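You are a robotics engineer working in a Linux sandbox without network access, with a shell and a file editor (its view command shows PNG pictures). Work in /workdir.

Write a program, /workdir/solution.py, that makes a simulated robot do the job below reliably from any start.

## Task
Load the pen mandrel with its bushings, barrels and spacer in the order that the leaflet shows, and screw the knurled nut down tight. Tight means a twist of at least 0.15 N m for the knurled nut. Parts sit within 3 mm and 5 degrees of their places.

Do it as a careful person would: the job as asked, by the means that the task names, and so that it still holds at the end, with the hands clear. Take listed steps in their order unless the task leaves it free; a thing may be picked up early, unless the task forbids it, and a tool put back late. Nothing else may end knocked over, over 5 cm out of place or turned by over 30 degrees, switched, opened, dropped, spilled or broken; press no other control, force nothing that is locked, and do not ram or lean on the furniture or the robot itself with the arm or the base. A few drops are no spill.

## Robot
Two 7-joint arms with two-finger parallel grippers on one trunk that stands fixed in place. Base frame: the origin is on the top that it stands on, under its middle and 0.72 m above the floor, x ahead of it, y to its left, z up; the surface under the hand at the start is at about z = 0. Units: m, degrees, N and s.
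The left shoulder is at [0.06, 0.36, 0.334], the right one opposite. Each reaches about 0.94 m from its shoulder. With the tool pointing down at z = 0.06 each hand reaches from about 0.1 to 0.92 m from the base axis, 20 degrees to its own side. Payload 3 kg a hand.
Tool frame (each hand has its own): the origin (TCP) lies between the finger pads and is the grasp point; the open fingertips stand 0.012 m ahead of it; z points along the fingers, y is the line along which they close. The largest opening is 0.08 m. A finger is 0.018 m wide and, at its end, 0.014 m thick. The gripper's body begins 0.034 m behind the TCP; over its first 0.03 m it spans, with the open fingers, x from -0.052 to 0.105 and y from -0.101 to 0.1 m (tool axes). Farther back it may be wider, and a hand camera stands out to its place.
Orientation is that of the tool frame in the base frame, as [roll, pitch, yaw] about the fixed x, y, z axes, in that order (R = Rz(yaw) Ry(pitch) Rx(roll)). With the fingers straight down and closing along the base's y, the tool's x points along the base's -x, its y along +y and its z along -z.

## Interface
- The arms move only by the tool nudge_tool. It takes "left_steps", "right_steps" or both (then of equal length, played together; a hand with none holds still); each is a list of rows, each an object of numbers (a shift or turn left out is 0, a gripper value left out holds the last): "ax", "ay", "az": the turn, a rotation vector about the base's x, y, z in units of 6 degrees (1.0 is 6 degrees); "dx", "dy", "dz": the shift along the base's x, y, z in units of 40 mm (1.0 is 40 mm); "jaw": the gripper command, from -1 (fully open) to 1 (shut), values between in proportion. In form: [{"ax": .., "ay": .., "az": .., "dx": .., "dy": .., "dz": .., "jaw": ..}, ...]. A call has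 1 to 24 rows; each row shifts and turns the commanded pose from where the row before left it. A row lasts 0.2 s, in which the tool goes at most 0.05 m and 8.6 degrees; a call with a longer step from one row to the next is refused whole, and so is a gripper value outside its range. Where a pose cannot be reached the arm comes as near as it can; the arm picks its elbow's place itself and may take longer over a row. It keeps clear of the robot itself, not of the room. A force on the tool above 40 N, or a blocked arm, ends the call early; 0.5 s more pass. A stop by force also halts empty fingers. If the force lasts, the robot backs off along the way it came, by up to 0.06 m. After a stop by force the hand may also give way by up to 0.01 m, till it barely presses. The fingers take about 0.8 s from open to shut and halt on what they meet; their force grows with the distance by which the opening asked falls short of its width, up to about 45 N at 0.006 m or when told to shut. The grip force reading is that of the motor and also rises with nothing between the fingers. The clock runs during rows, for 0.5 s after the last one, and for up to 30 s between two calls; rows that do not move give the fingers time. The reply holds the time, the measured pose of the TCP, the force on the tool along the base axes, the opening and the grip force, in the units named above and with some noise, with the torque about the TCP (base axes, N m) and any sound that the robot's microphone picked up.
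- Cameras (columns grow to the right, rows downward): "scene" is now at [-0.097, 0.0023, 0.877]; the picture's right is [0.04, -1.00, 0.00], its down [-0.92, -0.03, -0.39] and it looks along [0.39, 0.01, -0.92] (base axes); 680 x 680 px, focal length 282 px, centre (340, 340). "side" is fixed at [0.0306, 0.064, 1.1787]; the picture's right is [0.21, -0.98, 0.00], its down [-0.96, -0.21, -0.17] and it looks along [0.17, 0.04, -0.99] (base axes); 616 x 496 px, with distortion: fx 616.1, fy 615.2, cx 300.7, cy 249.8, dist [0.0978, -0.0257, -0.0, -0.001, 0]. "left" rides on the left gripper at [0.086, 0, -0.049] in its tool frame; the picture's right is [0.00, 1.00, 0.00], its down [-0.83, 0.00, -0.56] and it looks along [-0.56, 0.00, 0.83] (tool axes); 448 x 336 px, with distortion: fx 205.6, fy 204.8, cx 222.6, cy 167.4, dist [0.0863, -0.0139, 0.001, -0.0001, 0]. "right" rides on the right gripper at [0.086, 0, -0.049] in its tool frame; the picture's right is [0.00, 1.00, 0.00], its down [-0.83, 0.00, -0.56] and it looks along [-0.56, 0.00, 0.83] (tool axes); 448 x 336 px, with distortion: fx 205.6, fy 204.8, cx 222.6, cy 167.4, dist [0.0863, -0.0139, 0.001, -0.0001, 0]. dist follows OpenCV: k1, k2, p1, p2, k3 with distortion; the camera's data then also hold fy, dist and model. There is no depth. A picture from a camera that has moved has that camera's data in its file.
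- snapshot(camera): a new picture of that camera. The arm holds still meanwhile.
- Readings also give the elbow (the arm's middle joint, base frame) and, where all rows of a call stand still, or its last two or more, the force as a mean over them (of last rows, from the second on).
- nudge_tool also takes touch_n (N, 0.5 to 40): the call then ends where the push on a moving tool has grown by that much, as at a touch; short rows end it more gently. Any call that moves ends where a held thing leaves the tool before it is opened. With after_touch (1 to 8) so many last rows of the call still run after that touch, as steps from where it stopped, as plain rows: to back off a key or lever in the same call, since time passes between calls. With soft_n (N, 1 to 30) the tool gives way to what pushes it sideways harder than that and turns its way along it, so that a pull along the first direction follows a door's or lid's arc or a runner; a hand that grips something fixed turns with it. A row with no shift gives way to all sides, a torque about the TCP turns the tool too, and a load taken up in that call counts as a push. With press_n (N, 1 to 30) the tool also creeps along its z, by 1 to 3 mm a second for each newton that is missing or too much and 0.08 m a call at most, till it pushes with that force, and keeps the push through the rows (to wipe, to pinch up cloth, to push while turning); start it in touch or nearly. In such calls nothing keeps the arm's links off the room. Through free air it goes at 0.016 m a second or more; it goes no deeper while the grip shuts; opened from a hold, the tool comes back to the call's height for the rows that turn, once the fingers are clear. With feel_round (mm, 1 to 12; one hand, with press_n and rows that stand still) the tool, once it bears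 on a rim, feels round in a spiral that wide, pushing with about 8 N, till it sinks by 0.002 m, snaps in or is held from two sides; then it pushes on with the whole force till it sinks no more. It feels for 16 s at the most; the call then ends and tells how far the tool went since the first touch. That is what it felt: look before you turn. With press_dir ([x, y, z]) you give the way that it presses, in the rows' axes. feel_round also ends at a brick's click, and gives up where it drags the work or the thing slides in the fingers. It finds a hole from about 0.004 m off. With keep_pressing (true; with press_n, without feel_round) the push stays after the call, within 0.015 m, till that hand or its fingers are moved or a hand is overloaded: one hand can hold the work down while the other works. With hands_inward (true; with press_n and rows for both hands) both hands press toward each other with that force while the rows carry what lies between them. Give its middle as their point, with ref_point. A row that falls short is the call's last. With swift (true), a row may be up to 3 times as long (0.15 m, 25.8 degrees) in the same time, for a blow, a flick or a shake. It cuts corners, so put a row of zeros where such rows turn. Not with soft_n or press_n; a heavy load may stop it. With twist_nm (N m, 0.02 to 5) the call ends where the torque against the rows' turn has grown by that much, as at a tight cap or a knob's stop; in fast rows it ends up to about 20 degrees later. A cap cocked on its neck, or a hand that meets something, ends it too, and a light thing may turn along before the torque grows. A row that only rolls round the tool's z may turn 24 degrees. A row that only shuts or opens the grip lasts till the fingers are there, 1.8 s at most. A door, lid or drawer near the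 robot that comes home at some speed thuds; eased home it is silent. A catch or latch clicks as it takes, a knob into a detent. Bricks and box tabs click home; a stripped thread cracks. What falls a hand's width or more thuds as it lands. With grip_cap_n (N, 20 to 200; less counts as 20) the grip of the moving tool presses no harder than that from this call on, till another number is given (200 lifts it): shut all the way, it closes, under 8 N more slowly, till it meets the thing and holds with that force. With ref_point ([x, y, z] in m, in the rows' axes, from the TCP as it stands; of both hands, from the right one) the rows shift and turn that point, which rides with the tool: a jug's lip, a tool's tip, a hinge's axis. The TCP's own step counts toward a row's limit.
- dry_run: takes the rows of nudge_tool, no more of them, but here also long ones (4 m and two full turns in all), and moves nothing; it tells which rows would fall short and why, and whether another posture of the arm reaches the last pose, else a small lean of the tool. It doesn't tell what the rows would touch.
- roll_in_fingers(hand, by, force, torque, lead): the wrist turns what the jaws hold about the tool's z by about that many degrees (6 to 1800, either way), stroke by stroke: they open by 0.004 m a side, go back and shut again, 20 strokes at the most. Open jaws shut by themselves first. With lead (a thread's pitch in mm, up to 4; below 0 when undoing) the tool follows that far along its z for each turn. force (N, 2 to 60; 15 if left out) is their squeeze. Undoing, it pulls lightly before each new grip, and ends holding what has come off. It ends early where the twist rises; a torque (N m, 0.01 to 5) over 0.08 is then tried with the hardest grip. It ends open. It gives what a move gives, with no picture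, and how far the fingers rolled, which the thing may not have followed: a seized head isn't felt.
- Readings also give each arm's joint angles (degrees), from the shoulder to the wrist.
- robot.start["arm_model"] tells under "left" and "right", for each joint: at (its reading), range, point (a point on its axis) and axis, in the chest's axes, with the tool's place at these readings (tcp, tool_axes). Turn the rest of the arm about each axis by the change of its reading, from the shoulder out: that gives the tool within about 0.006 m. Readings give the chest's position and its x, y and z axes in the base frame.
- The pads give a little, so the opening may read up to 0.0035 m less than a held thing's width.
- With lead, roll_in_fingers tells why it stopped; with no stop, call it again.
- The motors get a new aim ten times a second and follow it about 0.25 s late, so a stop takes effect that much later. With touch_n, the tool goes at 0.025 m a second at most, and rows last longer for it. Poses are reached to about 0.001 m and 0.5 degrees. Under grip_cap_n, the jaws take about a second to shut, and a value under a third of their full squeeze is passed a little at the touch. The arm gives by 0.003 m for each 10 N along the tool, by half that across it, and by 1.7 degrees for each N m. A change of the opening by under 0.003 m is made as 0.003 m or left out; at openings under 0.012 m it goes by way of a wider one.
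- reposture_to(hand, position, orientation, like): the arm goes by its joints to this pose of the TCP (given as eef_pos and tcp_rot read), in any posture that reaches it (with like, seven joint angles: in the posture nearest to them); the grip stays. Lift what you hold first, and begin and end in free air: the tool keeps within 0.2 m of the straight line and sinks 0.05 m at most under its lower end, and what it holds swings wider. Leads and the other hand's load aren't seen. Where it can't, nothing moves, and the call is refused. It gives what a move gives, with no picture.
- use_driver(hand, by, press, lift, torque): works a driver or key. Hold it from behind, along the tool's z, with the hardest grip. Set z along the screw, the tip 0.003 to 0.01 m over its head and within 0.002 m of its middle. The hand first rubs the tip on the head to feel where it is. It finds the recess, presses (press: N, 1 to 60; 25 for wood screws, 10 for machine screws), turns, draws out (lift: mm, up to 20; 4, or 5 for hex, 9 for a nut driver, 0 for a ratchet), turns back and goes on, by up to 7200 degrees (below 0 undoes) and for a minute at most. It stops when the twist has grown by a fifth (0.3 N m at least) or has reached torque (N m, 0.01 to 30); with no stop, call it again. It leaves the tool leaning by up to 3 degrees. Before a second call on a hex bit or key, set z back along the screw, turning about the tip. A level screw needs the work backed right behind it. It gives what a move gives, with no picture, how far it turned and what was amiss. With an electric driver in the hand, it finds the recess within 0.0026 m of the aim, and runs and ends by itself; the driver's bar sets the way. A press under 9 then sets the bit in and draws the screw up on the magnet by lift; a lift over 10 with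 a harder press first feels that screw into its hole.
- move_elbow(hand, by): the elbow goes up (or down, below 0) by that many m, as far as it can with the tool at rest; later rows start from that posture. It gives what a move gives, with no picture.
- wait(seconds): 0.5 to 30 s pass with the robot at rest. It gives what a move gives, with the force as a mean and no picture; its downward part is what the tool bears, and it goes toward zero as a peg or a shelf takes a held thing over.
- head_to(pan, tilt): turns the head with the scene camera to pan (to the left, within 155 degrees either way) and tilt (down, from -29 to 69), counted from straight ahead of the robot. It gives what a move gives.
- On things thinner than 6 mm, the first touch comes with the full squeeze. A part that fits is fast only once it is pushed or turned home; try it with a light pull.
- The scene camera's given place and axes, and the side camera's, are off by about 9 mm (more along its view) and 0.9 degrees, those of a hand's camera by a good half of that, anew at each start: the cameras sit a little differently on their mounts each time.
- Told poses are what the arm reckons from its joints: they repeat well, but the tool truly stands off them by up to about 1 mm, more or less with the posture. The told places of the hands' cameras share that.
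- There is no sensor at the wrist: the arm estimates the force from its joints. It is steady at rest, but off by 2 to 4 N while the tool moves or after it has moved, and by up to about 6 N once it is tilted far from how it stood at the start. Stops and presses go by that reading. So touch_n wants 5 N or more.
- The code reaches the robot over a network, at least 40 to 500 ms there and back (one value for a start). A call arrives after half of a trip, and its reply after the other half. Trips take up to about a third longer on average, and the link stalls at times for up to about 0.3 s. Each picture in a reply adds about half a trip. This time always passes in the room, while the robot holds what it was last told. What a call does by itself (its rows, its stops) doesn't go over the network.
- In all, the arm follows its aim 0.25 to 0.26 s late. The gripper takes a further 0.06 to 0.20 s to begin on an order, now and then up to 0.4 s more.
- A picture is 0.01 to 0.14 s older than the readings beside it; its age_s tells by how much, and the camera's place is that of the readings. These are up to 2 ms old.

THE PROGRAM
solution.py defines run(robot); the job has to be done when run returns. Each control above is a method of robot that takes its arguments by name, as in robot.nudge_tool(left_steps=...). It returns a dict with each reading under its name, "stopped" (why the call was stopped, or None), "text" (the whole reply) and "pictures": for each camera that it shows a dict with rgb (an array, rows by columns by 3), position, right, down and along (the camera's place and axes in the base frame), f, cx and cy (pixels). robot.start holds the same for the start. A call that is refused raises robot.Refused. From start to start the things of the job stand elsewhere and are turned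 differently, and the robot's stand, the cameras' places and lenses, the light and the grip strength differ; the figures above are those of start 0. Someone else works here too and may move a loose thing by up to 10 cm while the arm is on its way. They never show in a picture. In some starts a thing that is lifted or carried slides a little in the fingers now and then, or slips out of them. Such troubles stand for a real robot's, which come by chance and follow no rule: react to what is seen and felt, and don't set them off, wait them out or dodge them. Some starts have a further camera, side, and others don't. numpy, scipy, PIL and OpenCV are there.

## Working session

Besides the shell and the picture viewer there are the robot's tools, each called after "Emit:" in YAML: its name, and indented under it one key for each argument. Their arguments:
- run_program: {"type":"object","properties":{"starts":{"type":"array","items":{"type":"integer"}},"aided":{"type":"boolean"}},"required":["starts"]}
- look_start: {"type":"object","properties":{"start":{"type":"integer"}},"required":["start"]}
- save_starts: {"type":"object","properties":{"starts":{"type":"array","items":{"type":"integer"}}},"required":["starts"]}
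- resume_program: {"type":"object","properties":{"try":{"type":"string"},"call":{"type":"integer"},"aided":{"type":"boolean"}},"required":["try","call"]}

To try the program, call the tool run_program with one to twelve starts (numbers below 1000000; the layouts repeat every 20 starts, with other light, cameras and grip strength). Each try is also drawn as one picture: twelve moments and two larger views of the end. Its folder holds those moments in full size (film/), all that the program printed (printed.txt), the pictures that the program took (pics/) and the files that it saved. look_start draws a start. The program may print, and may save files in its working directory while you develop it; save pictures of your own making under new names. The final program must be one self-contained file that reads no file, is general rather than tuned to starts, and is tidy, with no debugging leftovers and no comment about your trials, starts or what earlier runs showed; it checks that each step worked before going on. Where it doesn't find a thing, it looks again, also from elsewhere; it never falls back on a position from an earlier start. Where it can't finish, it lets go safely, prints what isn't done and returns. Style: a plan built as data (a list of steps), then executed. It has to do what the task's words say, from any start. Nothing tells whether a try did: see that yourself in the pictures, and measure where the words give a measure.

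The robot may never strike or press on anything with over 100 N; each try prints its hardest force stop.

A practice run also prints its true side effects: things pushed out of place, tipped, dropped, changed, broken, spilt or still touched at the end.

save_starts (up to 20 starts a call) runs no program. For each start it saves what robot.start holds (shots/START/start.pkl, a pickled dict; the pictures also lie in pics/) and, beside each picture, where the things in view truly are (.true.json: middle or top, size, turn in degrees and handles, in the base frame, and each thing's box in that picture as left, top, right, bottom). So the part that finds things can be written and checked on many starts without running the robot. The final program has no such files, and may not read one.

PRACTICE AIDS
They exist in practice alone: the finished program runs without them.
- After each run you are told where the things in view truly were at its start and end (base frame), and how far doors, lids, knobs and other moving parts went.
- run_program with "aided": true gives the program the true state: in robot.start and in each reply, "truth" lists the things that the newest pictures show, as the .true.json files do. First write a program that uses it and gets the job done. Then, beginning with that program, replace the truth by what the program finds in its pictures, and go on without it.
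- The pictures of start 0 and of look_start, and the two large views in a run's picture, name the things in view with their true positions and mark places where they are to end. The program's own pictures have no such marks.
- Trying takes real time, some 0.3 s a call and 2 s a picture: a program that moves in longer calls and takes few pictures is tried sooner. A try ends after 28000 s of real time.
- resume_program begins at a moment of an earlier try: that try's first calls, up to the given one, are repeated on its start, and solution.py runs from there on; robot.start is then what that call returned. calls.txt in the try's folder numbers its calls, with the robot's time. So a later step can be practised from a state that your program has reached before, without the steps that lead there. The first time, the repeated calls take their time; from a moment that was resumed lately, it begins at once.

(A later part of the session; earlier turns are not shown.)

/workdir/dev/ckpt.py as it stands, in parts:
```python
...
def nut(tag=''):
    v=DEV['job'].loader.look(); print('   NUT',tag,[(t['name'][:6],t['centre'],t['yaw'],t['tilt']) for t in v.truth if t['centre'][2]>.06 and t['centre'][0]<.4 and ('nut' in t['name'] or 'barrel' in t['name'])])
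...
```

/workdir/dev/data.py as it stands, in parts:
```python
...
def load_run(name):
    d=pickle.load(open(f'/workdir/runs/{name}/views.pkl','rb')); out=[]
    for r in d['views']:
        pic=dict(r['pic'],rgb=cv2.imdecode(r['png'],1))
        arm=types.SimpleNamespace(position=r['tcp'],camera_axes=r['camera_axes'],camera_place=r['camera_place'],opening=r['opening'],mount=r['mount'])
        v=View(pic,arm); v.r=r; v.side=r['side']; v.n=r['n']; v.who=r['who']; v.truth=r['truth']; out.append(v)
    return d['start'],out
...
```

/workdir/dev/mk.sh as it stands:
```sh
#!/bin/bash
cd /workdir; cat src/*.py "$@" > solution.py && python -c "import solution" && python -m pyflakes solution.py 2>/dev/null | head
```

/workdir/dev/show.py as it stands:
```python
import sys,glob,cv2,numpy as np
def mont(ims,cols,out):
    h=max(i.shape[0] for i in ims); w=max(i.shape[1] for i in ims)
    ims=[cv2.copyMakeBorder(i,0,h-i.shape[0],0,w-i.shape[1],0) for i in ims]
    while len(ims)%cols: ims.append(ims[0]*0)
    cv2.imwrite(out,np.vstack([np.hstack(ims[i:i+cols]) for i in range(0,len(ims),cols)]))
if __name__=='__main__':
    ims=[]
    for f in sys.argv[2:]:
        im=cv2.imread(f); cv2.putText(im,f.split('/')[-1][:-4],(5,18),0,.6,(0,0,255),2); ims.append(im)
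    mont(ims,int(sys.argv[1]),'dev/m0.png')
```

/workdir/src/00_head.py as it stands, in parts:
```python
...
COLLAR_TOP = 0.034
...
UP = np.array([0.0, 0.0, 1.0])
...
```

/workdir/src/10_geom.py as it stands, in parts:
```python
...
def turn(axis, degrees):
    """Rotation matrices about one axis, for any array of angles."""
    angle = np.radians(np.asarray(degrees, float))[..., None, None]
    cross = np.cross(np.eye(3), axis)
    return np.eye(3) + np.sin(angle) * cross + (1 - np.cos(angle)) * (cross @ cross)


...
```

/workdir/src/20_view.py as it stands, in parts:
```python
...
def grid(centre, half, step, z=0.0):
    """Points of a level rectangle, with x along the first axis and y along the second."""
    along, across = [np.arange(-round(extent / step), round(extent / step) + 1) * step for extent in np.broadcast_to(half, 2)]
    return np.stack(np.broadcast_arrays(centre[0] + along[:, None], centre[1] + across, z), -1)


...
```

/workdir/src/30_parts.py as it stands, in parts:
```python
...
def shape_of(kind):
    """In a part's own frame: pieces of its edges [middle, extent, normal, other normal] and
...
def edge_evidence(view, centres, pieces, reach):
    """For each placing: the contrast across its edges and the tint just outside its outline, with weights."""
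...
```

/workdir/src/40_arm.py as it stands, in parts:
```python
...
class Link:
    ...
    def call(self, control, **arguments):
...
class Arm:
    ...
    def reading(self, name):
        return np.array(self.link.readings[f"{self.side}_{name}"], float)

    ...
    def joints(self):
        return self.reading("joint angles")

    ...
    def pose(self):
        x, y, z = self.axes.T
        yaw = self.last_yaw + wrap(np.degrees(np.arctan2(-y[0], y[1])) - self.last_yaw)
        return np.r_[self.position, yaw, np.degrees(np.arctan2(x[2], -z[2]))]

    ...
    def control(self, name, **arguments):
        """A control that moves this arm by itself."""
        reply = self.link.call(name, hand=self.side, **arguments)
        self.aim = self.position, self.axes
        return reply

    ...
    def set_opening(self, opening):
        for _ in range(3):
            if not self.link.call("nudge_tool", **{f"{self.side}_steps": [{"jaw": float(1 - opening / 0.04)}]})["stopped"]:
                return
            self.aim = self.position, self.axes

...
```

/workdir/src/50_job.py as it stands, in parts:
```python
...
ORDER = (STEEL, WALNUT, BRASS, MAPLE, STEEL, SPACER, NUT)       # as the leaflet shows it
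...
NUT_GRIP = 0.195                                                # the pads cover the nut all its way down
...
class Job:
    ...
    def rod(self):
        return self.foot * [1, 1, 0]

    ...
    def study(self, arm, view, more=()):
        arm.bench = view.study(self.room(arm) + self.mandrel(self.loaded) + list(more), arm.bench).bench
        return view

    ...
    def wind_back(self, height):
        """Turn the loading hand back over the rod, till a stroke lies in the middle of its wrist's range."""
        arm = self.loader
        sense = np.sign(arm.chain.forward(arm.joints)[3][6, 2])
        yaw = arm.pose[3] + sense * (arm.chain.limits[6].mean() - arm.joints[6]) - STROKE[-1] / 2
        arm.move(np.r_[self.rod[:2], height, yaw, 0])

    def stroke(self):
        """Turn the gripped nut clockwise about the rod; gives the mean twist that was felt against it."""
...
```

```bash
cd /workdir; grep -E "twists|NUT|stopped|heard|RES" runs/028_start3/printed.txt | sed -E "s/'long w', \[[0-9.]+, [-0-9.]+, //; s/'short ', \[[0-9.]+, [-0-9.]+, //" | cut -c1-200; grep wind_back runs/028_start3/printed.txt | cut -c1-100 | tail -8
```

```text
    4 nudg l catch_thread touch_n=8 [199.1, -0.1, 200.6] [180.0, -0.2, -172.9] F [-1.4, 1.3, 0.7] Tz 0.19 w 0.0226 t 664.3 stopped in row 4 (left hand): the force on the tool changed by as much as was
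   twists [0.17 0.17 0.07 0.02 0.1  0.09 0.04] 0.094 27.1 [  91.3  -15.8  -23.9  156.7  -10.5   38.6 -161.5]
   NUT caught [(0.074], -46.0, 0), (0.133], 179.0, 0), ('knurle', [0.2, 0.0, 0.192], 107.0, 0)]
   twists [-0.06  0.09 -0.02 -0.09 -0.01 -0.02 -0.02] -0.019 27.3 [  89.6  -15.1  -22.2  157.2   -9.4   37.5 -168.9]
   NUT  [(0.074], -46.0, 0), (0.133], 179.0, 0), ('knurle', [0.2, 0.0, 0.191], -139.0, 0)]
   twists [-0.03  0.01 -0.1   0.1   0.04  0.06  0.02] 0.014 27.2 [  88.1  -14.8  -20.6  157.2   -8.7   37.3 -168.5]
   NUT  [(0.074], -46.0, 0), (0.133], 179.0, 0), ('knurle', [0.2, 0.0, 0.191], -20.0, 0)]
   twists [-0.13  0.    0.    0.    0.1  -0.09 -0.01] -0.019 27.0 [  87.2  -14.6  -19.6  157.1   -8.    37.4 -168.3]
   NUT  [(0.074], -46.0, 0), (0.133], 179.0, 0), ('knurle', [0.2, 0.0, 0.19], 97.0, 0)]
   twists [-0.05 -0.07 -0.1   0.05  0.11 -0.05 -0.03] -0.02 27.6 [  86.3  -14.6  -18.7  157.1   -7.8   37.5 -168.1]
   NUT  [(0.074], -46.0, 0), (0.133], 179.0, 0), ('knurle', [0.2, 0.0, 0.189], -149.0, 0)]
   twists [ 0.05  0.05 -0.1   0.08  0.04  0.08 -0.08] 0.017 27.0 [  86.1  -14.5  -18.5  157.1   -7.5   37.4 -168. ]
   NUT  [(0.074], -46.0, 0), (0.133], 179.0, 0), ('knurle', [0.2, 0.0, 0.189], -34.0, 0)]
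   twists [-0.1  -0.1  -0.01  0.01  0.08  0.05 -0.04] -0.016 26.4 [  85.4  -14.6  -17.7  157.3   -7.4   37.2 -168. ]
   NUT  [(0.074], -46.0, 0), (0.133], 179.0, 0), ('knurle', [0.2, 0.0, 0.188], 80.0, 0)]
   twists [-0.15 -0.11 -0.08 -0.07 -0.01 -0.08 -0.02] -0.074 27.6 [  85.   -14.5  -17.3  157.1   -7.2   37.4 -168.1]
   NUT  [(0.074], -46.0, 0), (0.133], 179.0, 0), ('knurle', [0.2, 0.0, 0.187], -166.0, 0)]
   twists [-0.04 -0.05  0.06  0.01 -0.03  0.29 -0.06] 0.026 26.9 [  85.5  -14.9  -17.8  157.1   -7.6   37.5 -167.4]
   NUT  [(0.075], -46.0, 0), (0.133], 179.0, 0), ('knurle', [0.2, 0.0, 0.187], -7.0, 0)]
   twists [ 0.14  0.03  0.03  0.   -0.08  0.22  0.07] 0.059 26.4 [  85.2  -14.6  -17.4  157.    -7.5   37.5 -167.8]
   NUT  [(0.075], -47.0, 0), (0.133], 178.0, 0), ('knurle', [0.2, 0.0, 0.187], -9.0, 0)]
   twists [ 0.09 -0.07 -0.03  0.07 -0.2   0.25  0.19] 0.043 26.8 [  85.   -14.7  -17.3  157.1   -7.1   37.2 -168. ]
   NUT  [(0.075], -47.0, 0), (0.133], 178.0, 0), ('knurle', [0.2, 0.0, 0.187], -11.0, 0)]
   twists [ 0.2   0.11  0.    0.08 -0.06  0.13  0.15] 0.087 27.0 [  84.8  -14.5  -17.1  157.1   -7.    37.2 -167.4]
   NUT  [(0.075], -48.0, 0), (0.133], 178.0, 0), ('knurle', [0.2, 0.0, 0.187], -13.0, 0)]
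   twists [ 0.2   0.27  0.19  0.1   0.12 -0.05  0.16] 0.141 27.2 [  84.6  -14.5  -16.9  157.1   -6.9   37.2 -167.4]
   NUT  [(0.075], -48.0, 0), (0.133], 177.0, 0), ('knurle', [0.2, 0.0, 0.187], -14.0, 0)]
   twists [ 0.08  0.26  0.16 -0.05  0.07 -0.09  0.  ] 0.061 26.7 [  84.1  -14.4  -16.4  157.    -6.6   37.3 -167.8]
   NUT  [(0.075], -48.0, 0), (0.133], 177.0, 0), ('knurle', [0.2, 0.0, 0.187], -16.0, 0)]
   twists [ 0.09  0.25  0.11 -0.01  0.09  0.05 -0.01] 0.081 26.6 [  85.7  -14.7  -18.   157.2   -7.5   37.1 -166.9]
   NUT  [(0.075], -49.0, 0), (0.133], 176.0, 0), ('knurle', [0.2, 0.0, 0.187], -17.0, 0)]
RES the nut does not get tight
  147 nudg l wind_back [200.7, -0.9, 195.3] [-179.9, 0.2, 88.3] F [-1.1, 1.8, -0.6] Tz -0.04 w 0.036
  148 nudg l wind_back [200.4, -0.6, 195.0] [180.0, 0.3, -176.4] F [-1.4, 0.8, 2.1] Tz -0.03 w 0.036
  160 nudg l wind_back [200.2, -0.3, 195.4] [-179.7, 0.2, 88.4] F [-1.0, 0.4, 0.7] Tz 0.02 w 0.0367 
  161 nudg l wind_back [200.5, -0.4, 194.8] [-179.7, 0.4, -176.5] F [-1.0, 1.5, 1.3] Tz 0.06 w 0.036
  173 nudg l wind_back [200.2, -0.5, 194.7] [-179.7, 0.3, 88.3] F [-0.7, -0.9, 1.7] Tz -0.08 w 0.036
  174 nudg l wind_back [200.3, -0.3, 195.0] [-179.7, 0.4, -176.3] F [-0.6, -0.4, 2.0] Tz 0.03 w 0.03
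  186 nudg l wind_back [200.7, -0.1, 195.2] [-179.9, 0.5, 88.6] F [-1.1, -1.0, -0.8] Tz -0.11 w 0.03
  187 nudg l wind_back [200.3, -0.1, 194.9] [-179.7, 0.3, -176.0] F [-0.5, 1.4, 0.1] Tz 0.01 w 0.036
```

```bash
cd /workdir; cat > solution.py <<'EOF'
def run(robot):
    r=robot.nudge_tool(left_steps=[dict(jaw=1)],right_steps=[dict(jaw=1)])
    r=robot.wait(seconds=1)
    print('GRIP',r['left_finger_force'],r['right_finger_force'])
EOF
grep -h HELD runs/01[0-5]*/printed.txt | awk '{for(i=1;i<=NF;i++) if($i=="off") print $(i-1)}' | sort -n | uniq -c | tr '\n' ';'
```

```text
    115 0;     16 1;      1 2;      3 10;      1 90;      4 170;      1 179;     13 180;
```

Emit:
run_program:
  starts: [3,20,21,22,23,24]
  aided: true

```text
start 3: the program ran to its end; ended at 3 s after 2 calls; force stops 0; side effects: none; picture: runs/029_start3/film.png
truly, at the start (base frame, m): steel bushing middle [0.223, 0.164, 0.007], turned -77.0 degrees; long walnut barrel middle [0.12, -0.224, 0.027], turned 32.0 degrees; brass bushing middle [0.301, 0.042, 0.006], turned 175.0 degrees; short maple barrel middle [0.15, 0.26, 0.021], turned 148.0 degrees; steel bushing middle [0.279, -0.192, 0.007], turned -22.0 degrees; mandrel spacer middle [0.465, -0.129, 0.006], turned -173.0 degrees; knurled nut middle [0.111, -0.066, 0.007], turned -10.0 degrees; ash turning square middle [0.605, -0.22, 0.62], turned -85.0 degrees; cedar turning square middle [0.605, -0.14, 0.62], turned -88.0 degrees; cherry turning square middle [0.605, 0.03, 0.62], turned -94.0 degrees; oak turning square middle [0.605, -0.05, 0.62], turned -91.0 degrees; pen mandrel leaflet middle [0.533, 0.129, 0.133], turned -79.0 degrees
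truly, at the end (base frame, m): steel bushing middle [0.223, 0.164, 0.007], turned -77.0 degrees; long walnut barrel middle [0.12, -0.224, 0.027], turned 32.0 degrees; brass bushing middle [0.301, 0.042, 0.006], turned 175.0 degrees; short maple barrel middle [0.15, 0.26, 0.021], turned 148.0 degrees; steel bushing middle [0.279, -0.192, 0.007], turned -22.0 degrees; mandrel spacer middle [0.465, -0.129, 0.006], turned -173.0 degrees; knurled nut middle [0.111, -0.066, 0.007], turned -10.0 degrees; ash turning square middle [0.605, -0.22, 0.62], turned -85.0 degrees; cedar turning square middle [0.605, -0.14, 0.62], turned -88.0 degrees; cherry turning square middle [0.605, 0.03, 0.62], turned -94.0 degrees; oak turning square middle [0.605, -0.05, 0.62], turned -91.0 degrees; pen mandrel leaflet middle [0.533, 0.129, 0.133], turned -79.0 degrees
GRIP 20.0 20.1

start 20: the program ran to its end; ended at 3 s after 2 calls; force stops 0; side effects: none; picture: runs/029_start20/film.png
truly, at the start (base frame, m): steel bushing middle [0.161, 0.152, 0.007], turned -148.0 degrees; long walnut barrel middle [0.128, -0.167, 0.027], turned 45.0 degrees; brass bushing middle [0.317, 0.338, 0.006], turned -6.0 degrees; short maple barrel middle [0.124, 0.26, 0.021], turned -130.0 degrees; steel bushing middle [0.334, 0.101, 0.007], turned -31.0 degrees; mandrel spacer middle [0.325, -0.069, 0.006], turned 131.0 degrees; knurled nut middle [0.174, -0.065, 0.007], turned -161.0 degrees; ash turning square middle [0.655, -0.07, 0.62], turned -85.0 degrees
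truly, at the end (base frame, m): steel bushing middle [0.161, 0.152, 0.007], turned -148.0 degrees; long walnut barrel middle [0.128, -0.167, 0.027], turned 45.0 degrees; brass bushing middle [0.317, 0.338, 0.006], turned -6.0 degrees; short maple barrel middle [0.124, 0.26, 0.021], turned -130.0 degrees; steel bushing middle [0.334, 0.101, 0.007], turned -31.0 degrees; mandrel spacer middle [0.325, -0.069, 0.006], turned 131.0 degrees; knurled nut middle [0.174, -0.065, 0.007], turned -161.0 degrees; ash turning square middle [0.655, -0.07, 0.62], turned -85.0 degrees
GRIP 32.4 33.2

start 21: the program ran to its end; ended at 3 s after 2 calls; force stops 0; side effects: none; picture: runs/029_start21/film.png
truly, at the start (base frame, m): steel bushing middle [0.221, 0.095, 0.007], turned 120.0 degrees; long walnut barrel middle [0.252, -0.184, 0.027], turned -16.0 degrees; brass bushing middle [0.207, -0.113, 0.006], turned -118.0 degrees; short maple barrel middle [0.149, 0.195, 0.021], turned 140.0 degrees; steel bushing middle [0.322, -0.18, 0.007], turned -118.0 degrees; mandrel spacer middle [0.144, -0.18, 0.006], turned 37.0 degrees; knurled nut middle [0.305, -0.219, 0.007], turned 180.0 degrees; ash turning square middle [0.605, -0.22, 0.62], turned -85.0 degrees; cherry turning square middle [0.605, 0.03, 0.62], turned -94.0 degrees; cedar turning square middle [0.605, -0.14, 0.62], turned -88.0 degrees; oak turning square middle [0.605, -0.05, 0.62], turned -91.0 degrees; pen mandrel leaflet middle [0.571, -0.113, 0.133], turned -91.0 degrees
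truly, at the end (base frame, m): steel bushing middle [0.221, 0.095, 0.007], turned 120.0 degrees; long walnut barrel middle [0.252, -0.184, 0.027], turned -16.0 degrees; brass bushing middle [0.207, -0.113, 0.006], turned -118.0 degrees; short maple barrel middle [0.149, 0.195, 0.021], turned 140.0 degrees; steel bushing middle [0.322, -0.18, 0.007], turned -118.0 degrees; mandrel spacer middle [0.144, -0.18, 0.006], turned 37.0 degrees; knurled nut middle [0.305, -0.219, 0.007], turned 180.0 degrees; ash turning square middle [0.605, -0.22, 0.62], turned -85.0 degrees; cherry turning square middle [0.605, 0.03, 0.62], turned -94.0 degrees; cedar turning square middle [0.605, -0.14, 0.62], turned -88.0 degrees; oak turning square middle [0.605, -0.05, 0.62], turned -91.0 degrees; pen mandrel leaflet middle [0.571, -0.113, 0.133], turned -91.0 degrees
GRIP 34.5 33.5

start 22: the program ran to its end; ended at 3 s after 2 calls; force stops 0; side effects: none; picture: runs/029_start22/film.png
truly, at the start (base frame, m): steel bushing middle [0.319, 0.095, 0.007], turned -22.0 degrees; long walnut barrel middle [0.142, -0.105, 0.027], turned -12.0 degrees; brass bushing middle [0.349, 0.156, 0.006], turned -41.0 degrees; short maple barrel middle [0.2, 0.159, 0.021], turned -95.0 degrees; steel bushing middle [0.405, 0.046, 0.007], turned 46.0 degrees; mandrel spacer middle [0.261, -0.019, 0.006], turned 126.0 degrees; knurled nut middle [0.195, 0.065, 0.007], turned -87.0 degrees; ash turning square middle [0.655, -0.07, 0.62], turned -85.0 degrees; cedar turning square middle [0.655, 0.01, 0.62], turned -88.0 degrees; oak turning square middle [0.655, 0.1, 0.62], turned -91.0 degrees; pen mandrel leaflet middle [0.568, 0.081, 0.133], turned -86.0 degrees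; cherry turning square middle [0.655, 0.18, 0.62], turned -94.0 degrees
truly, at the end (base frame, m): steel bushing middle [0.319, 0.095, 0.007], turned -22.0 degrees; long walnut barrel middle [0.142, -0.105, 0.027], turned -12.0 degrees; brass bushing middle [0.349, 0.156, 0.006], turned -41.0 degrees; short maple barrel middle [0.2, 0.159, 0.021], turned -95.0 degrees; steel bushing middle [0.405, 0.046, 0.007], turned 46.0 degrees; mandrel spacer middle [0.261, -0.019, 0.006], turned 126.0 degrees; knurled nut middle [0.195, 0.065, 0.007], turned -87.0 degrees; ash turning square middle [0.655, -0.07, 0.62], turned -85.0 degrees; cedar turning square middle [0.655, 0.01, 0.62], turned -88.0 degrees; oak turning square middle [0.655, 0.1, 0.62], turned -91.0 degrees; pen mandrel leaflet middle [0.568, 0.081, 0.133], turned -86.0 degrees; cherry turning square middle [0.655, 0.18, 0.62], turned -94.0 degrees
GRIP 25.2 24.2

start 23: the program ran to its end; ended at 3 s after 2 calls; force stops 0; side effects: none; picture: runs/029_start23/film.png
truly, at the start (base frame, m): steel bushing middle [0.223, 0.164, 0.007], turned -77.0 degrees; long walnut barrel middle [0.12, -0.224, 0.027], turned 32.0 degrees; brass bushing middle [0.301, 0.042, 0.006], turned 175.0 degrees; short maple barrel middle [0.15, 0.26, 0.021], turned 148.0 degrees; steel bushing middle [0.279, -0.192, 0.007], turned -22.0 degrees; mandrel spacer middle [0.465, -0.129, 0.006], turned -173.0 degrees; knurled nut middle [0.111, -0.066, 0.007], turned -10.0 degrees; ash turning square middle [0.605, -0.22, 0.62], turned -85.0 degrees; cedar turning square middle [0.605, -0.14, 0.62], turned -88.0 degrees; oak turning square middle [0.605, -0.05, 0.62], turned -91.0 degrees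; pen mandrel leaflet middle [0.533, 0.129, 0.133], turned -79.0 degrees; cherry turning square middle [0.605, 0.03, 0.62], turned -94.0 degrees
truly, at the end (base frame, m): steel bushing middle [0.223, 0.164, 0.007], turned -77.0 degrees; long walnut barrel middle [0.12, -0.224, 0.027], turned 32.0 degrees; brass bushing middle [0.301, 0.042, 0.006], turned 175.0 degrees; short maple barrel middle [0.15, 0.26, 0.021], turned 148.0 degrees; steel bushing middle [0.279, -0.192, 0.007], turned -22.0 degrees; mandrel spacer middle [0.465, -0.129, 0.006], turned -173.0 degrees; knurled nut middle [0.111, -0.066, 0.007], turned -10.0 degrees; ash turning square middle [0.605, -0.22, 0.62], turned -85.0 degrees; cedar turning square middle [0.605, -0.14, 0.62], turned -88.0 degrees; oak turning square middle [0.605, -0.05, 0.62], turned -91.0 degrees; pen mandrel leaflet middle [0.533, 0.129, 0.133], turned -79.0 degrees; cherry turning square middle [0.605, 0.03, 0.62], turned -94.0 degrees
GRIP 25.3 17.3

start 24: the program ran to its end; ended at 4 s after 2 calls; force stops 0; side effects: none; picture: runs/029_start24/film.png
truly, at the start (base frame, m): steel bushing middle [0.299, -0.01, 0.007], turned 58.0 degrees; long walnut barrel middle [0.276, 0.205, 0.027], turned 85.0 degrees; brass bushing middle [0.337, 0.074, 0.006], turned 24.0 degrees; short maple barrel middle [0.194, 0.213, 0.021], turned -120.0 degrees; steel bushing middle [0.303, 0.169, 0.007], turned -146.0 degrees; mandrel spacer middle [0.154, -0.028, 0.006], turned -135.0 degrees; knurled nut middle [0.346, 0.006, 0.007], turned 116.0 degrees; ash turning square middle [0.605, -0.12, 0.62], turned -85.0 degrees; cedar turning square middle [0.605, -0.04, 0.62], turned -88.0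 degrees; oak turning square middle [0.605, 0.05, 0.62], turned -91.0 degrees; cherry turning square middle [0.605, 0.13, 0.62], turned -94.0 degrees; pen mandrel leaflet middle [0.538, 0.175, 0.133], turned -84.0 degrees
truly, at the end (base frame, m): steel bushing middle [0.299, -0.01, 0.007], turned 58.0 degrees; long walnut barrel middle [0.276, 0.205, 0.027], turned 85.0 degrees; brass bushing middle [0.337, 0.074, 0.006], turned 24.0 degrees; short maple barrel middle [0.194, 0.213, 0.021], turned -120.0 degrees; steel bushing middle [0.303, 0.169, 0.007], turned -146.0 degrees; mandrel spacer middle [0.154, -0.028, 0.006], turned -135.0 degrees; knurled nut middle [0.346, 0.006, 0.007], turned 116.0 degrees; ash turning square middle [0.605, -0.12, 0.62], turned -85.0 degrees; cedar turning square middle [0.605, -0.04, 0.62], turned -88.0 degrees; oak turning square middle [0.605, 0.05, 0.62], turned -91.0 degrees; cherry turning square middle [0.605, 0.13, 0.62], turned -94.0 degrees; pen mandrel leaflet middle [0.538, 0.175, 0.133], turned -84.0 degrees
GRIP 33.6 33.8
```

```bash
cd /workdir; grep -E "^ +[0-9]+ nudg r (tighten|wind)" runs/025_start0/printed.txt | tail -9 | cut -c1-120; cat > /tmp/body.py <<'EOF'
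def body(job,arm,robot):
    job.held=None; arm.last_yaw=arm.last_yaw+160; arm.last_yaw=arm.pose[3]
    arm.control('reposture_to',position=[*job.rod[:2].tolist(),0.195],orientation=arm.reading('tcp_rot').tolist(),like=arm.joints.tolist())
    for cap in (20,20,20,20,27,27,27,35,35,200,200,200):
        job.wind_back(NUT_GRIP)
        job.link.call('nudge_tool',right_steps=[dict(jaw=1)],grip_cap_n=cap); job.link.call('wait',seconds=1)
        job.stroke(); nut(cap)
        arm.set_opening(0.037)
    print('.'*1500)
EOF
python dev/ckpt.py 015_start0 /tmp/body.py
```

```text
  102 nudg r tighten [249.2, 149.3, 194.1] [180.0, 0.1, 57.8] F [8.1, -2.3, -0.7] Tz 0.04 w 0.0228 t 855.7 
  111 nudg r tighten [251.3, 150.2, 193.3] [179.9, 0.0, 172.9] F [2.2, 0.7, -0.4] Tz 0.05 w 0.0366 t 871.5 
  112 nudg r wind_back [246.4, 151.1, 192.2] [179.8, -0.1, -32.9] F [1.7, 0.7, -0.2] Tz -0.07 w 0.0366 t 876.7 
  113 nudg r wind_back [246.5, 151.2, 192.4] [-179.8, -0.2, 58.1] F [1.7, -0.4, 0.1] Tz 0.07 w 0.0366 t 880.1 
  115 nudg r tighten [249.4, 149.7, 192.5] [-179.9, -0.2, 57.8] F [9.0, -5.1, 0.2] Tz 0.01 w 0.0226 t 881.3 
  124 nudg r tighten [249.8, 150.5, 191.9] [179.9, -0.1, 173.5] F [2.4, -0.7, -0.7] Tz -0.03 w 0.0368 t 897.2 
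  125 nudg r wind_back [245.4, 150.7, 191.5] [180.0, -0.4, -32.7] F [1.5, 0.7, -1.1] Tz -0.03 w 0.0368 t 902.4 
  126 nudg r wind_back [245.4, 151.0, 192.9] [-180.0, -0.3, 58.4] F [1.4, 1.1, 0.9] Tz -0.1 w 0.0368 t 905.9 
  128 nudg r tighten [248.8, 149.2, 193.0] [-180.0, -0.2, 58.0] F [8.4, -5.2, 0.7] Tz -0.25 w 0.0226 t 907.1 
```

Emit:
resume_program:
  try: "025_start0"
  call: 467
  aided: true

```text
start 0: the program ran to its end; ended at 1198 s after 157 calls; force stops 0; side effects: none; picture: runs/030_start0/film.png
truly, at the start (base frame, m): steel bushing middle [0.161, 0.152, 0.007], turned -148.0 degrees; long walnut barrel middle [0.128, -0.167, 0.027], turned 45.0 degrees; brass bushing middle [0.317, 0.338, 0.006], turned -6.0 degrees; short maple barrel middle [0.124, 0.26, 0.021], turned -130.0 degrees; steel bushing middle [0.334, 0.101, 0.007], turned -31.0 degrees; mandrel spacer middle [0.325, -0.069, 0.006], turned 131.0 degrees; knurled nut middle [0.174, -0.065, 0.007], turned -161.0 degrees; ash turning square middle [0.655, -0.07, 0.62], turned -85.0 degrees
truly, at the end (base frame, m): long walnut barrel middle [0.25, 0.15, 0.074], turned -91.0 degrees; brass bushing middle [0.25, 0.15, 0.107], turned -62.0 degrees; short maple barrel middle [0.25, 0.15, 0.133], turned -90.0 degrees; steel bushing middle [0.25, 0.15, 0.161], turned 12.0 degrees; mandrel spacer middle [0.25, 0.15, 0.174], turned 162.0 degrees; knurled nut middle [0.25, 0.15, 0.187], turned -64.0 degrees; pen mandrel leaflet middle [0.594, 0.052, 0.133], turned -93.0 degrees
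roke [250.2, 150.4, 195.3] [-179.9, -0.2, -10.4] F [2.1, 2.1, 0.5] Tz 0.05 w 0.0226 t 1186.1 
  151 nudg r stroke [250.1, 150.4, 195.2] [-179.9, -0.1, -45.4] F [2.9, -2.9, 0.6] Tz 0.14 w 0.0224 t 1188.1 
  152 nudg r stroke [250.1, 150.5, 195.2] [-180.0, 0.0, -80.0] F [-0.1, 1.4, -0.1] Tz 0.29 w 0.0224 t 1190.2 
  153 nudg r stroke [250.1, 150.7, 195.1] [-179.9, 0.1, -115.1] F [0.8, 0.4, -0.7] Tz 0.23 w 0.0226 t 1192.2 
  154 nudg r stroke [250.2, 150.7, 195.0] [-180.0, 0.1, -150.0] F [-1.2, 1.0, -2.1] Tz 0.37 w 0.023 t 1194.2 
  155 nudg r stroke [250.6, 150.6, 195.0] [-180.0, 0.1, 174.9] F [1.9, -2.0, 2.4] Tz 0.05 w 0.023 t 1196.2 
   twists [0.21 0.05 0.14 0.29 0.23 0.37 0.05] 0.191 45.1 [ 55.5  10.5  14.2 127.5  -4.   42.3  77.5]
   NUT 200 [('long w', [0.25, 0.15, 0.074], -91.0, 180), ('short ', [0.25, 0.15, 0.133], -90.0, 0), ('knurle', [0.25, 0.15, 0.187], -64.0, 0)]
  157 nudg r [250.6, 150.6, 194.9] [-180.0, 0.2, 174.3] F [2.4, 1.0, 0.0] Tz -0.09 w 0.037 t 1197.6 
....................................................................................................................................................................................................................................................................................................................................................................................................................................................................................................................................................................................................................................................................................................................................................................................................................................................................................................................................................................................................................................................................................................................................................................................................................................................................................................................................................................................................................................................................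........................................................................................
real s 508
```

```bash
cd /workdir; grep -E "twists|NUT|stopped|heard|RES" runs/030_start0/printed.txt | sed -E "s/'long w', \[[0-9.]+, [-0-9.]+, //; s/'short ', \[[0-9.]+, [-0-9.]+, //" | cut -c1-110; grep stroke runs/030_start0/printed.txt | awk '{print $(NF-2)}' | tr '\n' ' '
```

```text
   twists [ 0.   -0.09 -0.08  0.   -0.2   0.03  0.02] -0.046 19.4 [ 61.6  10.3   8.  127.5  -2.   42.3  78. ]
   NUT 20 [(0.074], -91.0, 180), (0.133], -89.0, 0), ('knurle', [0.25, 0.15, 0.187], -37.0, 0)]
   twists [ 0.01  0.07 -0.07  0.1   0.21  0.15  0.17] 0.091 18.8 [ 61.5  10.3   8.1 127.5  -2.2  42.3  77.3]
   NUT 20 [(0.074], -91.0, 180), (0.133], -89.0, 0), ('knurle', [0.25, 0.15, 0.187], -39.0, 0)]
   twists [ 0.09  0.04  0.03 -0.02  0.11  0.07 -0.11] 0.03 19.3 [ 61.4  10.2   8.3 127.6  -2.5  42.2  77.6]
   NUT 20 [(0.074], -91.0, 180), (0.133], -89.0, 0), ('knurle', [0.25, 0.15, 0.187], -40.0, 0)]
   twists [ 0.    0.08  0.02  0.1   0.07  0.18 -0.07] 0.054 19.3 [ 58.3  10.3  11.3 127.5  -3.1  42.4  77.8]
   NUT 20 [(0.074], -91.0, 180), (0.133], -89.0, 0), ('knurle', [0.25, 0.15, 0.187], -41.0, 0)]
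   twists [ 0.07  0.14  0.14  0.2  -0.04  0.19  0.24] 0.134 25.6 [ 60.2  10.3   9.4 127.5  -2.7  42.3  76.6]
   NUT 27 [(0.074], -91.0, 180), (0.133], -89.0, 0), ('knurle', [0.25, 0.15, 0.187], -45.0, 0)]
   twists [ 0.16  0.17  0.12  0.02 -0.07 -0.02  0.19] 0.081 26.3 [ 57.6  10.4  12.1 127.5  -3.6  42.4  77.7]
   NUT 27 [(0.074], -91.0, 180), (0.133], -89.0, 0), ('knurle', [0.25, 0.15, 0.187], -47.0, 0)]
   twists [ 0.22  0.05  0.02  0.1  -0.09 -0.1   0.17] 0.053 26.6 [ 58.4  10.4  11.2 127.4  -3.2  42.4  77.1]
   NUT 27 [(0.074], -91.0, 180), (0.133], -90.0, 0), ('knurle', [0.25, 0.15, 0.187], -48.0, 0)]
   twists [ 0.18  0.22  0.34  0.15 -0.15  0.    0.08] 0.117 30.8 [ 59.   10.4  10.6 127.4  -3.1  42.3  77.3]
   NUT 35 [(0.074], -91.0, 180), (0.133], -90.0, 0), ('knurle', [0.25, 0.15, 0.187], -51.0, 0)]
   twists [ 0.03  0.24  0.01  0.19  0.09 -0.2   0.08] 0.063 29.9 [ 56.8  10.4  12.9 127.5  -3.7  42.3  78.2]
   NUT 35 [(0.074], -91.0, 180), (0.133], -90.0, 0), ('knurle', [0.25, 0.15, 0.187], -52.0, 0)]
   twists [-0.04  0.17  0.28  0.28  0.26  0.11  0.07] 0.161 44.8 [ 55.6  10.4  14.1 127.5  -3.8  42.4  77.6]
   NUT 200 [(0.074], -91.0, 180), (0.133], -90.0, 0), ('knurle', [0.25, 0.15, 0.187], -58.0, 0)]
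   twists [0.01 0.17 0.19 0.4  0.34 0.18 0.19] 0.211 44.9 [ 56.6  10.5  13.  127.4  -3.7  42.3  77.3]
   NUT 200 [(0.074], -91.0, 180), (0.133], -90.0, 0), ('knurle', [0.25, 0.15, 0.187], -61.0, 0)]
   twists [0.21 0.05 0.14 0.29 0.23 0.37 0.05] 0.191 45.1 [ 55.5  10.5  14.2 127.5  -4.   42.3  77.5]
   NUT 200 [(0.074], -91.0, 180), (0.133], -90.0, 0), ('knurle', [0.25, 0.15, 0.187], -64.0, 0)]
0.0232 0.0232 0.0232 0.0232 0.0228 0.0228 0.0234 0.0234 0.0232 0.0232 0.0228 0.0228 0.0232 0.0234 0.0234 0.0234 0.0232 0.0228 0.0228 0.0232 0.0232 0.0234 0.0234 0.0232 0.023 0.0228 0.023 0.0232 0.023 0.0232 0.0232 0.0232 0.0228 0.0226 0.0228 0.0228 0.0232 0.0232 0.0232 0.0228 0.0226 0.0228 0.0226 0.023 0.0232 0.0232 0.023 0.0226 0.0226 0.0226 0.0228 0.0232 0.0232 0.023 0.0226 0.0226 0.0226 0.0228 0.023 0.0232 0.0232 0.0228 0.0226 0.0226 0.0224 0.0226 0.0226 0.023 0.023 0.0226 0.0228 0.0226 0.0224 0.0226 0.0228 0.023 0.0228 0.0228 0.0226 0.0224 0.0224 0.0226 0.023 0.023 
```

```bash
cd /workdir; cat > dev/t12.py <<'EOF'
from data import *
ims=[]
for run in ['015_start13','015_start0','015_start15','015_start3']:
    st,V=load_run(run)
    S=[v for v in V if v.who=='view_stack']
    print(run,[(v.n,len(v.r['loaded'])) for v in S])
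    for v in S[:7]: ims.append(cv2.resize(v.rgb[:,112:336].astype(np.uint8)[:,:,::-1],None,fx=0.95,fy=0.95))
rows=[np.hstack(ims[i*7:i*7+7]) for i in range(4)]
cv2.imwrite('/workdir/dev/m0.png',np.vstack(rows))
EOF
cd dev; python t12.py
```

```text
015_start13 []
015_start0 []
015_start15 []
015_start3 []Traceback (most recent call last):
  File "/workdir/dev/t12.py", line 8, in <module>
    rows=[np.hstack(ims[i*7:i*7+7]) for i in range(4)]
          ~~~~~~~~~^^^^^^^^^^^^^^^^
    return _nx.concatenate(arrs, 1, dtype=dtype, casting=casting)
           ~~~~~~~~~~~~~~~^^^^^^^^^^^^^^^^^^^^^^^^^^^^^^^^^^^^^^^
ValueError: need at least one array to concatenate
```

View /workdir/dev/m0.png

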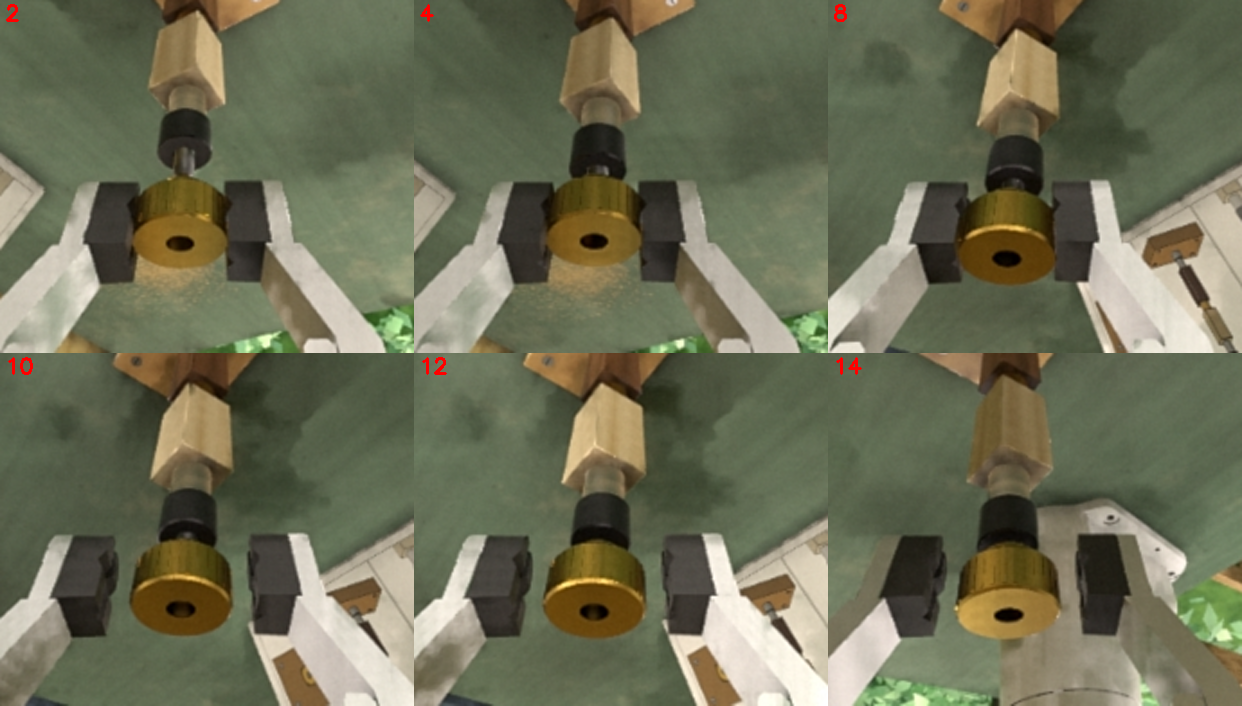

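```bash
cd /workdir; cat > dev/t12.py <<'EOF'
from data import *
def stack_views(run):
    st,V=load_run(run)
    return [v for v in V if v.who=='look' and v.opening>.075 and abs(np.linalg.norm((v.tcp-v.r['foot']*[1,1,0])[:2])-.08)<.004 and v.tcp[2]<.25]
if __name__=='__main__':
    ims=[]
    for run in ['015_start13','015_start0','015_start15','015_start3']:
        S=stack_views(run)
        print(run,[(v.n,len(v.r['loaded'])) for v in S])
        for v in S[:7]: ims.append(cv2.resize(v.rgb[:,132:316].astype(np.uint8)[:,:,::-1],None,fx=1,fy=1))
    rows=[np.hstack(ims[i*7:i*7+7]) for i in range(4)]
    cv2.imwrite('/workdir/dev/m0.png',np.vstack(rows))
EOF
cd dev; python t12.py
```

```text
015_start13 [(96, 0), (120, 1), (165, 2), (192, 3), (247, 4), (291, 5), (296, 6)]
015_start0 [(109, 0), (165, 1), (194, 2), (248, 3), (313, 4), (337, 5), (342, 6)]
015_start15 [(111, 0), (171, 1), (200, 2), (228, 3), (255, 4), (339, 5), (344, 6)]
015_start3 [(95, 0), (146, 1), (217, 2), (242, 3), (269, 4), (307, 5), (312, 6), (332, 6), (347, 6)]
```

View /workdir/dev/m0.png

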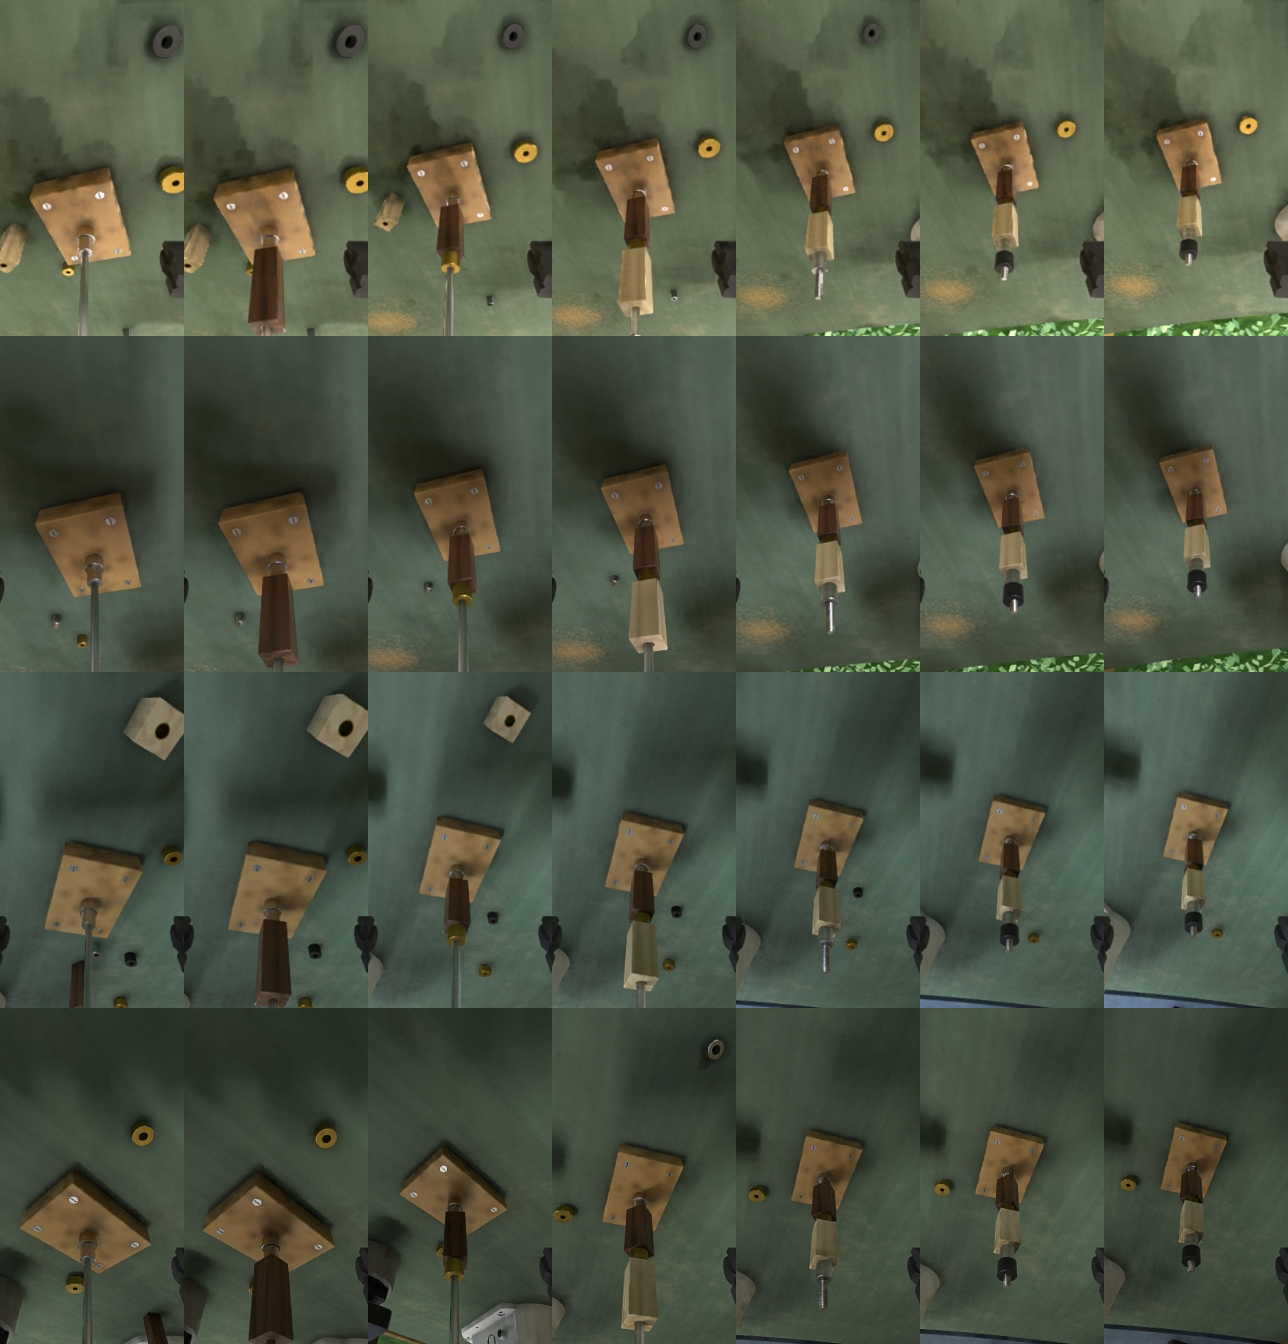

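```bash
cd /workdir; cat > dev/t13.py <<'EOF'
from t12 import *
def outline_score(view,kind,rod,z,yaw0):
    shifts=grid([0,0],0.0015,0.0005).reshape(-1,3); yaws=np.arange(0,90,6.) if kind.square else [0.]
    best=(-9,)
    for yaw in yaws:
        axes=np.tile(turn(UP,yaw),(len(shifts),1,1)); c=rod+shifts+z*UP
        shape=shape_of(kind)[0]
        pieces=(shape.reshape(-1,3)@np.swapaxes(axes,-1,-2)).reshape((-1,)+shape.shape)
        (v,w),_=edge_evidence(view,c,pieces,0.0007)
        w=w*(np.hypot(*shape[:,0,:2].T)>0.005)*(shape[:,0,2]>-kind.height/2+.001)
        s=(v*w).sum(1)/(w.sum(1)+5)
        best=max(best,(s.max(),yaw))
    return best[0]
if __name__=='__main__':
  for run in ['015_start13','015_start0','015_start15','015_start3']:
    S=stack_views(run)
    for v in S[:7]:
        v.study([]); k=len(v.r['loaded']); rod=v.r['foot']*[1,1,0]; seats=COLLAR_TOP+np.r_[0,np.cumsum([x.height for x in ORDER])]
        out=[]
        for j in (k,k+1) if k<6 else (5,6):
            kind=ORDER[j]; out.append('%-6s'%kind.name[:6]+' '.join('%.2f'%outline_score(v,kind,rod,seats[j]+kind.height/2+dz,0) for dz in (-.004,-.002,0,.002,.004,.008)))
        print(run[4:],k,'present',out[0],'| absent',out[1])
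EOF
cd dev; python t13.py
```

```text
start13 0 present steel 0.87 0.98 0.98 0.82 0.75 0.68 | absent long w0.40 0.44 0.42 0.39 0.45 0.45
start13 1 present long w1.16 1.28 1.33 1.22 1.08 1.24 | absent brass 0.27 0.50 0.35 0.00 0.00 0.00
start13 2 present brass 1.18 1.40 1.41 1.12 0.87 0.54 | absent short 0.40 0.39 0.41 0.41 0.43 0.46
start13 3 present short 0.91 1.03 1.07 0.87 0.77 0.80 | absent steel 0.25 0.29 0.33 0.35 0.18 0.19
start13 4 present steel 0.61 0.74 0.83 0.70 0.69 0.45 | absent spacer0.34 0.29 0.23 0.23 0.26 0.18
start13 5 present spacer0.87 1.06 1.03 0.80 0.70 0.39 | absent knurle0.33 0.33 0.32 0.32 0.22 0.22
start13 6 present spacer0.92 1.09 1.05 0.80 0.77 0.42 | absent knurle0.35 0.34 0.32 0.30 0.23 0.18
start0 0 present steel 0.73 1.04 1.06 0.93 0.84 0.72 | absent long w0.41 0.39 0.38 0.38 0.39 0.44
start0 1 present long w1.14 1.22 1.36 1.16 1.14 1.12 | absent brass 0.38 0.50 0.41 0.13 0.00 0.00
start0 2 present brass 1.14 1.42 1.44 1.21 0.88 0.58 | absent short 0.36 0.35 0.39 0.39 0.42 0.47
start0 3 present short 0.86 0.88 1.10 0.90 0.86 0.77 | absent steel 0.37 0.46 0.37 0.30 0.21 0.19
start0 4 present steel 0.69 0.84 0.86 0.81 0.63 0.42 | absent spacer0.31 0.30 0.24 0.30 0.34 0.22
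start0 5 present spacer0.90 1.04 1.16 0.95 0.81 0.50 | absent knurle0.37 0.40 0.35 0.34 0.25 0.27
start0 6 present spacer0.96 1.25 1.22 1.04 0.80 0.54 | absent knurle0.41 0.41 0.33 0.36 0.28 0.29
start15 0 present steel 0.83 0.95 0.94 0.85 0.67 0.71 | absent long w0.57 0.61 0.68 0.72 0.73 0.85
start15 1 present long w1.19 1.32 1.40 1.28 1.22 1.24 | absent brass 0.47 0.51 0.49 0.00 0.00 0.00
start15 2 present brass 1.08 1.38 1.38 1.13 0.93 0.59 | absent short 0.41 0.41 0.43 0.45 0.48 0.54
start15 3 present short 0.92 1.09 1.16 0.90 0.87 0.79 | absent steel 0.40 0.51 0.38 0.29 0.18 0.25
start15 4 present steel 0.72 0.85 0.82 0.77 0.63 0.41 | absent spacer0.31 0.31 0.29 0.27 0.30 0.22
start15 5 present spacer0.93 1.22 1.17 0.78 0.73 0.50 | absent knurle0.41 0.35 0.32 0.28 0.28 0.19
start15 6 present spacer0.99 1.23 1.20 0.87 0.73 0.47 | absent knurle0.40 0.44 0.34 0.35 0.24 0.22
start3 0 present steel 0.74 0.91 0.97 0.95 0.78 0.66 | absent long w0.50 0.46 0.49 0.52 0.51 0.59
start3 1 present long w1.12 1.24 1.39 1.26 1.24 1.30 | absent brass 0.44 0.18 0.00 0.00 0.00 0.00
start3 2 present brass 1.16 1.39 1.42 1.17 0.89 0.59 | absent short 0.50 0.52 0.55 0.51 0.54 0.53
start3 3 present short 0.96 1.03 1.23 0.99 0.90 0.92 | absent steel 0.26 0.29 0.53 0.18 0.18 0.00
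start3 4 present steel 0.73 0.89 0.88 0.80 0.68 0.43 | absent spacer0.31 0.31 0.28 0.27 0.30 0.22
start3 5 present spacer0.89 1.26 1.27 0.99 0.86 0.58 | absent knurle0.37 0.36 0.36 0.29 0.29 0.20
start3 6 present spacer1.04 1.26 1.26 1.04 0.87 0.57 | absent knurle0.41 0.43 0.35 0.37 0.31 0.30
```

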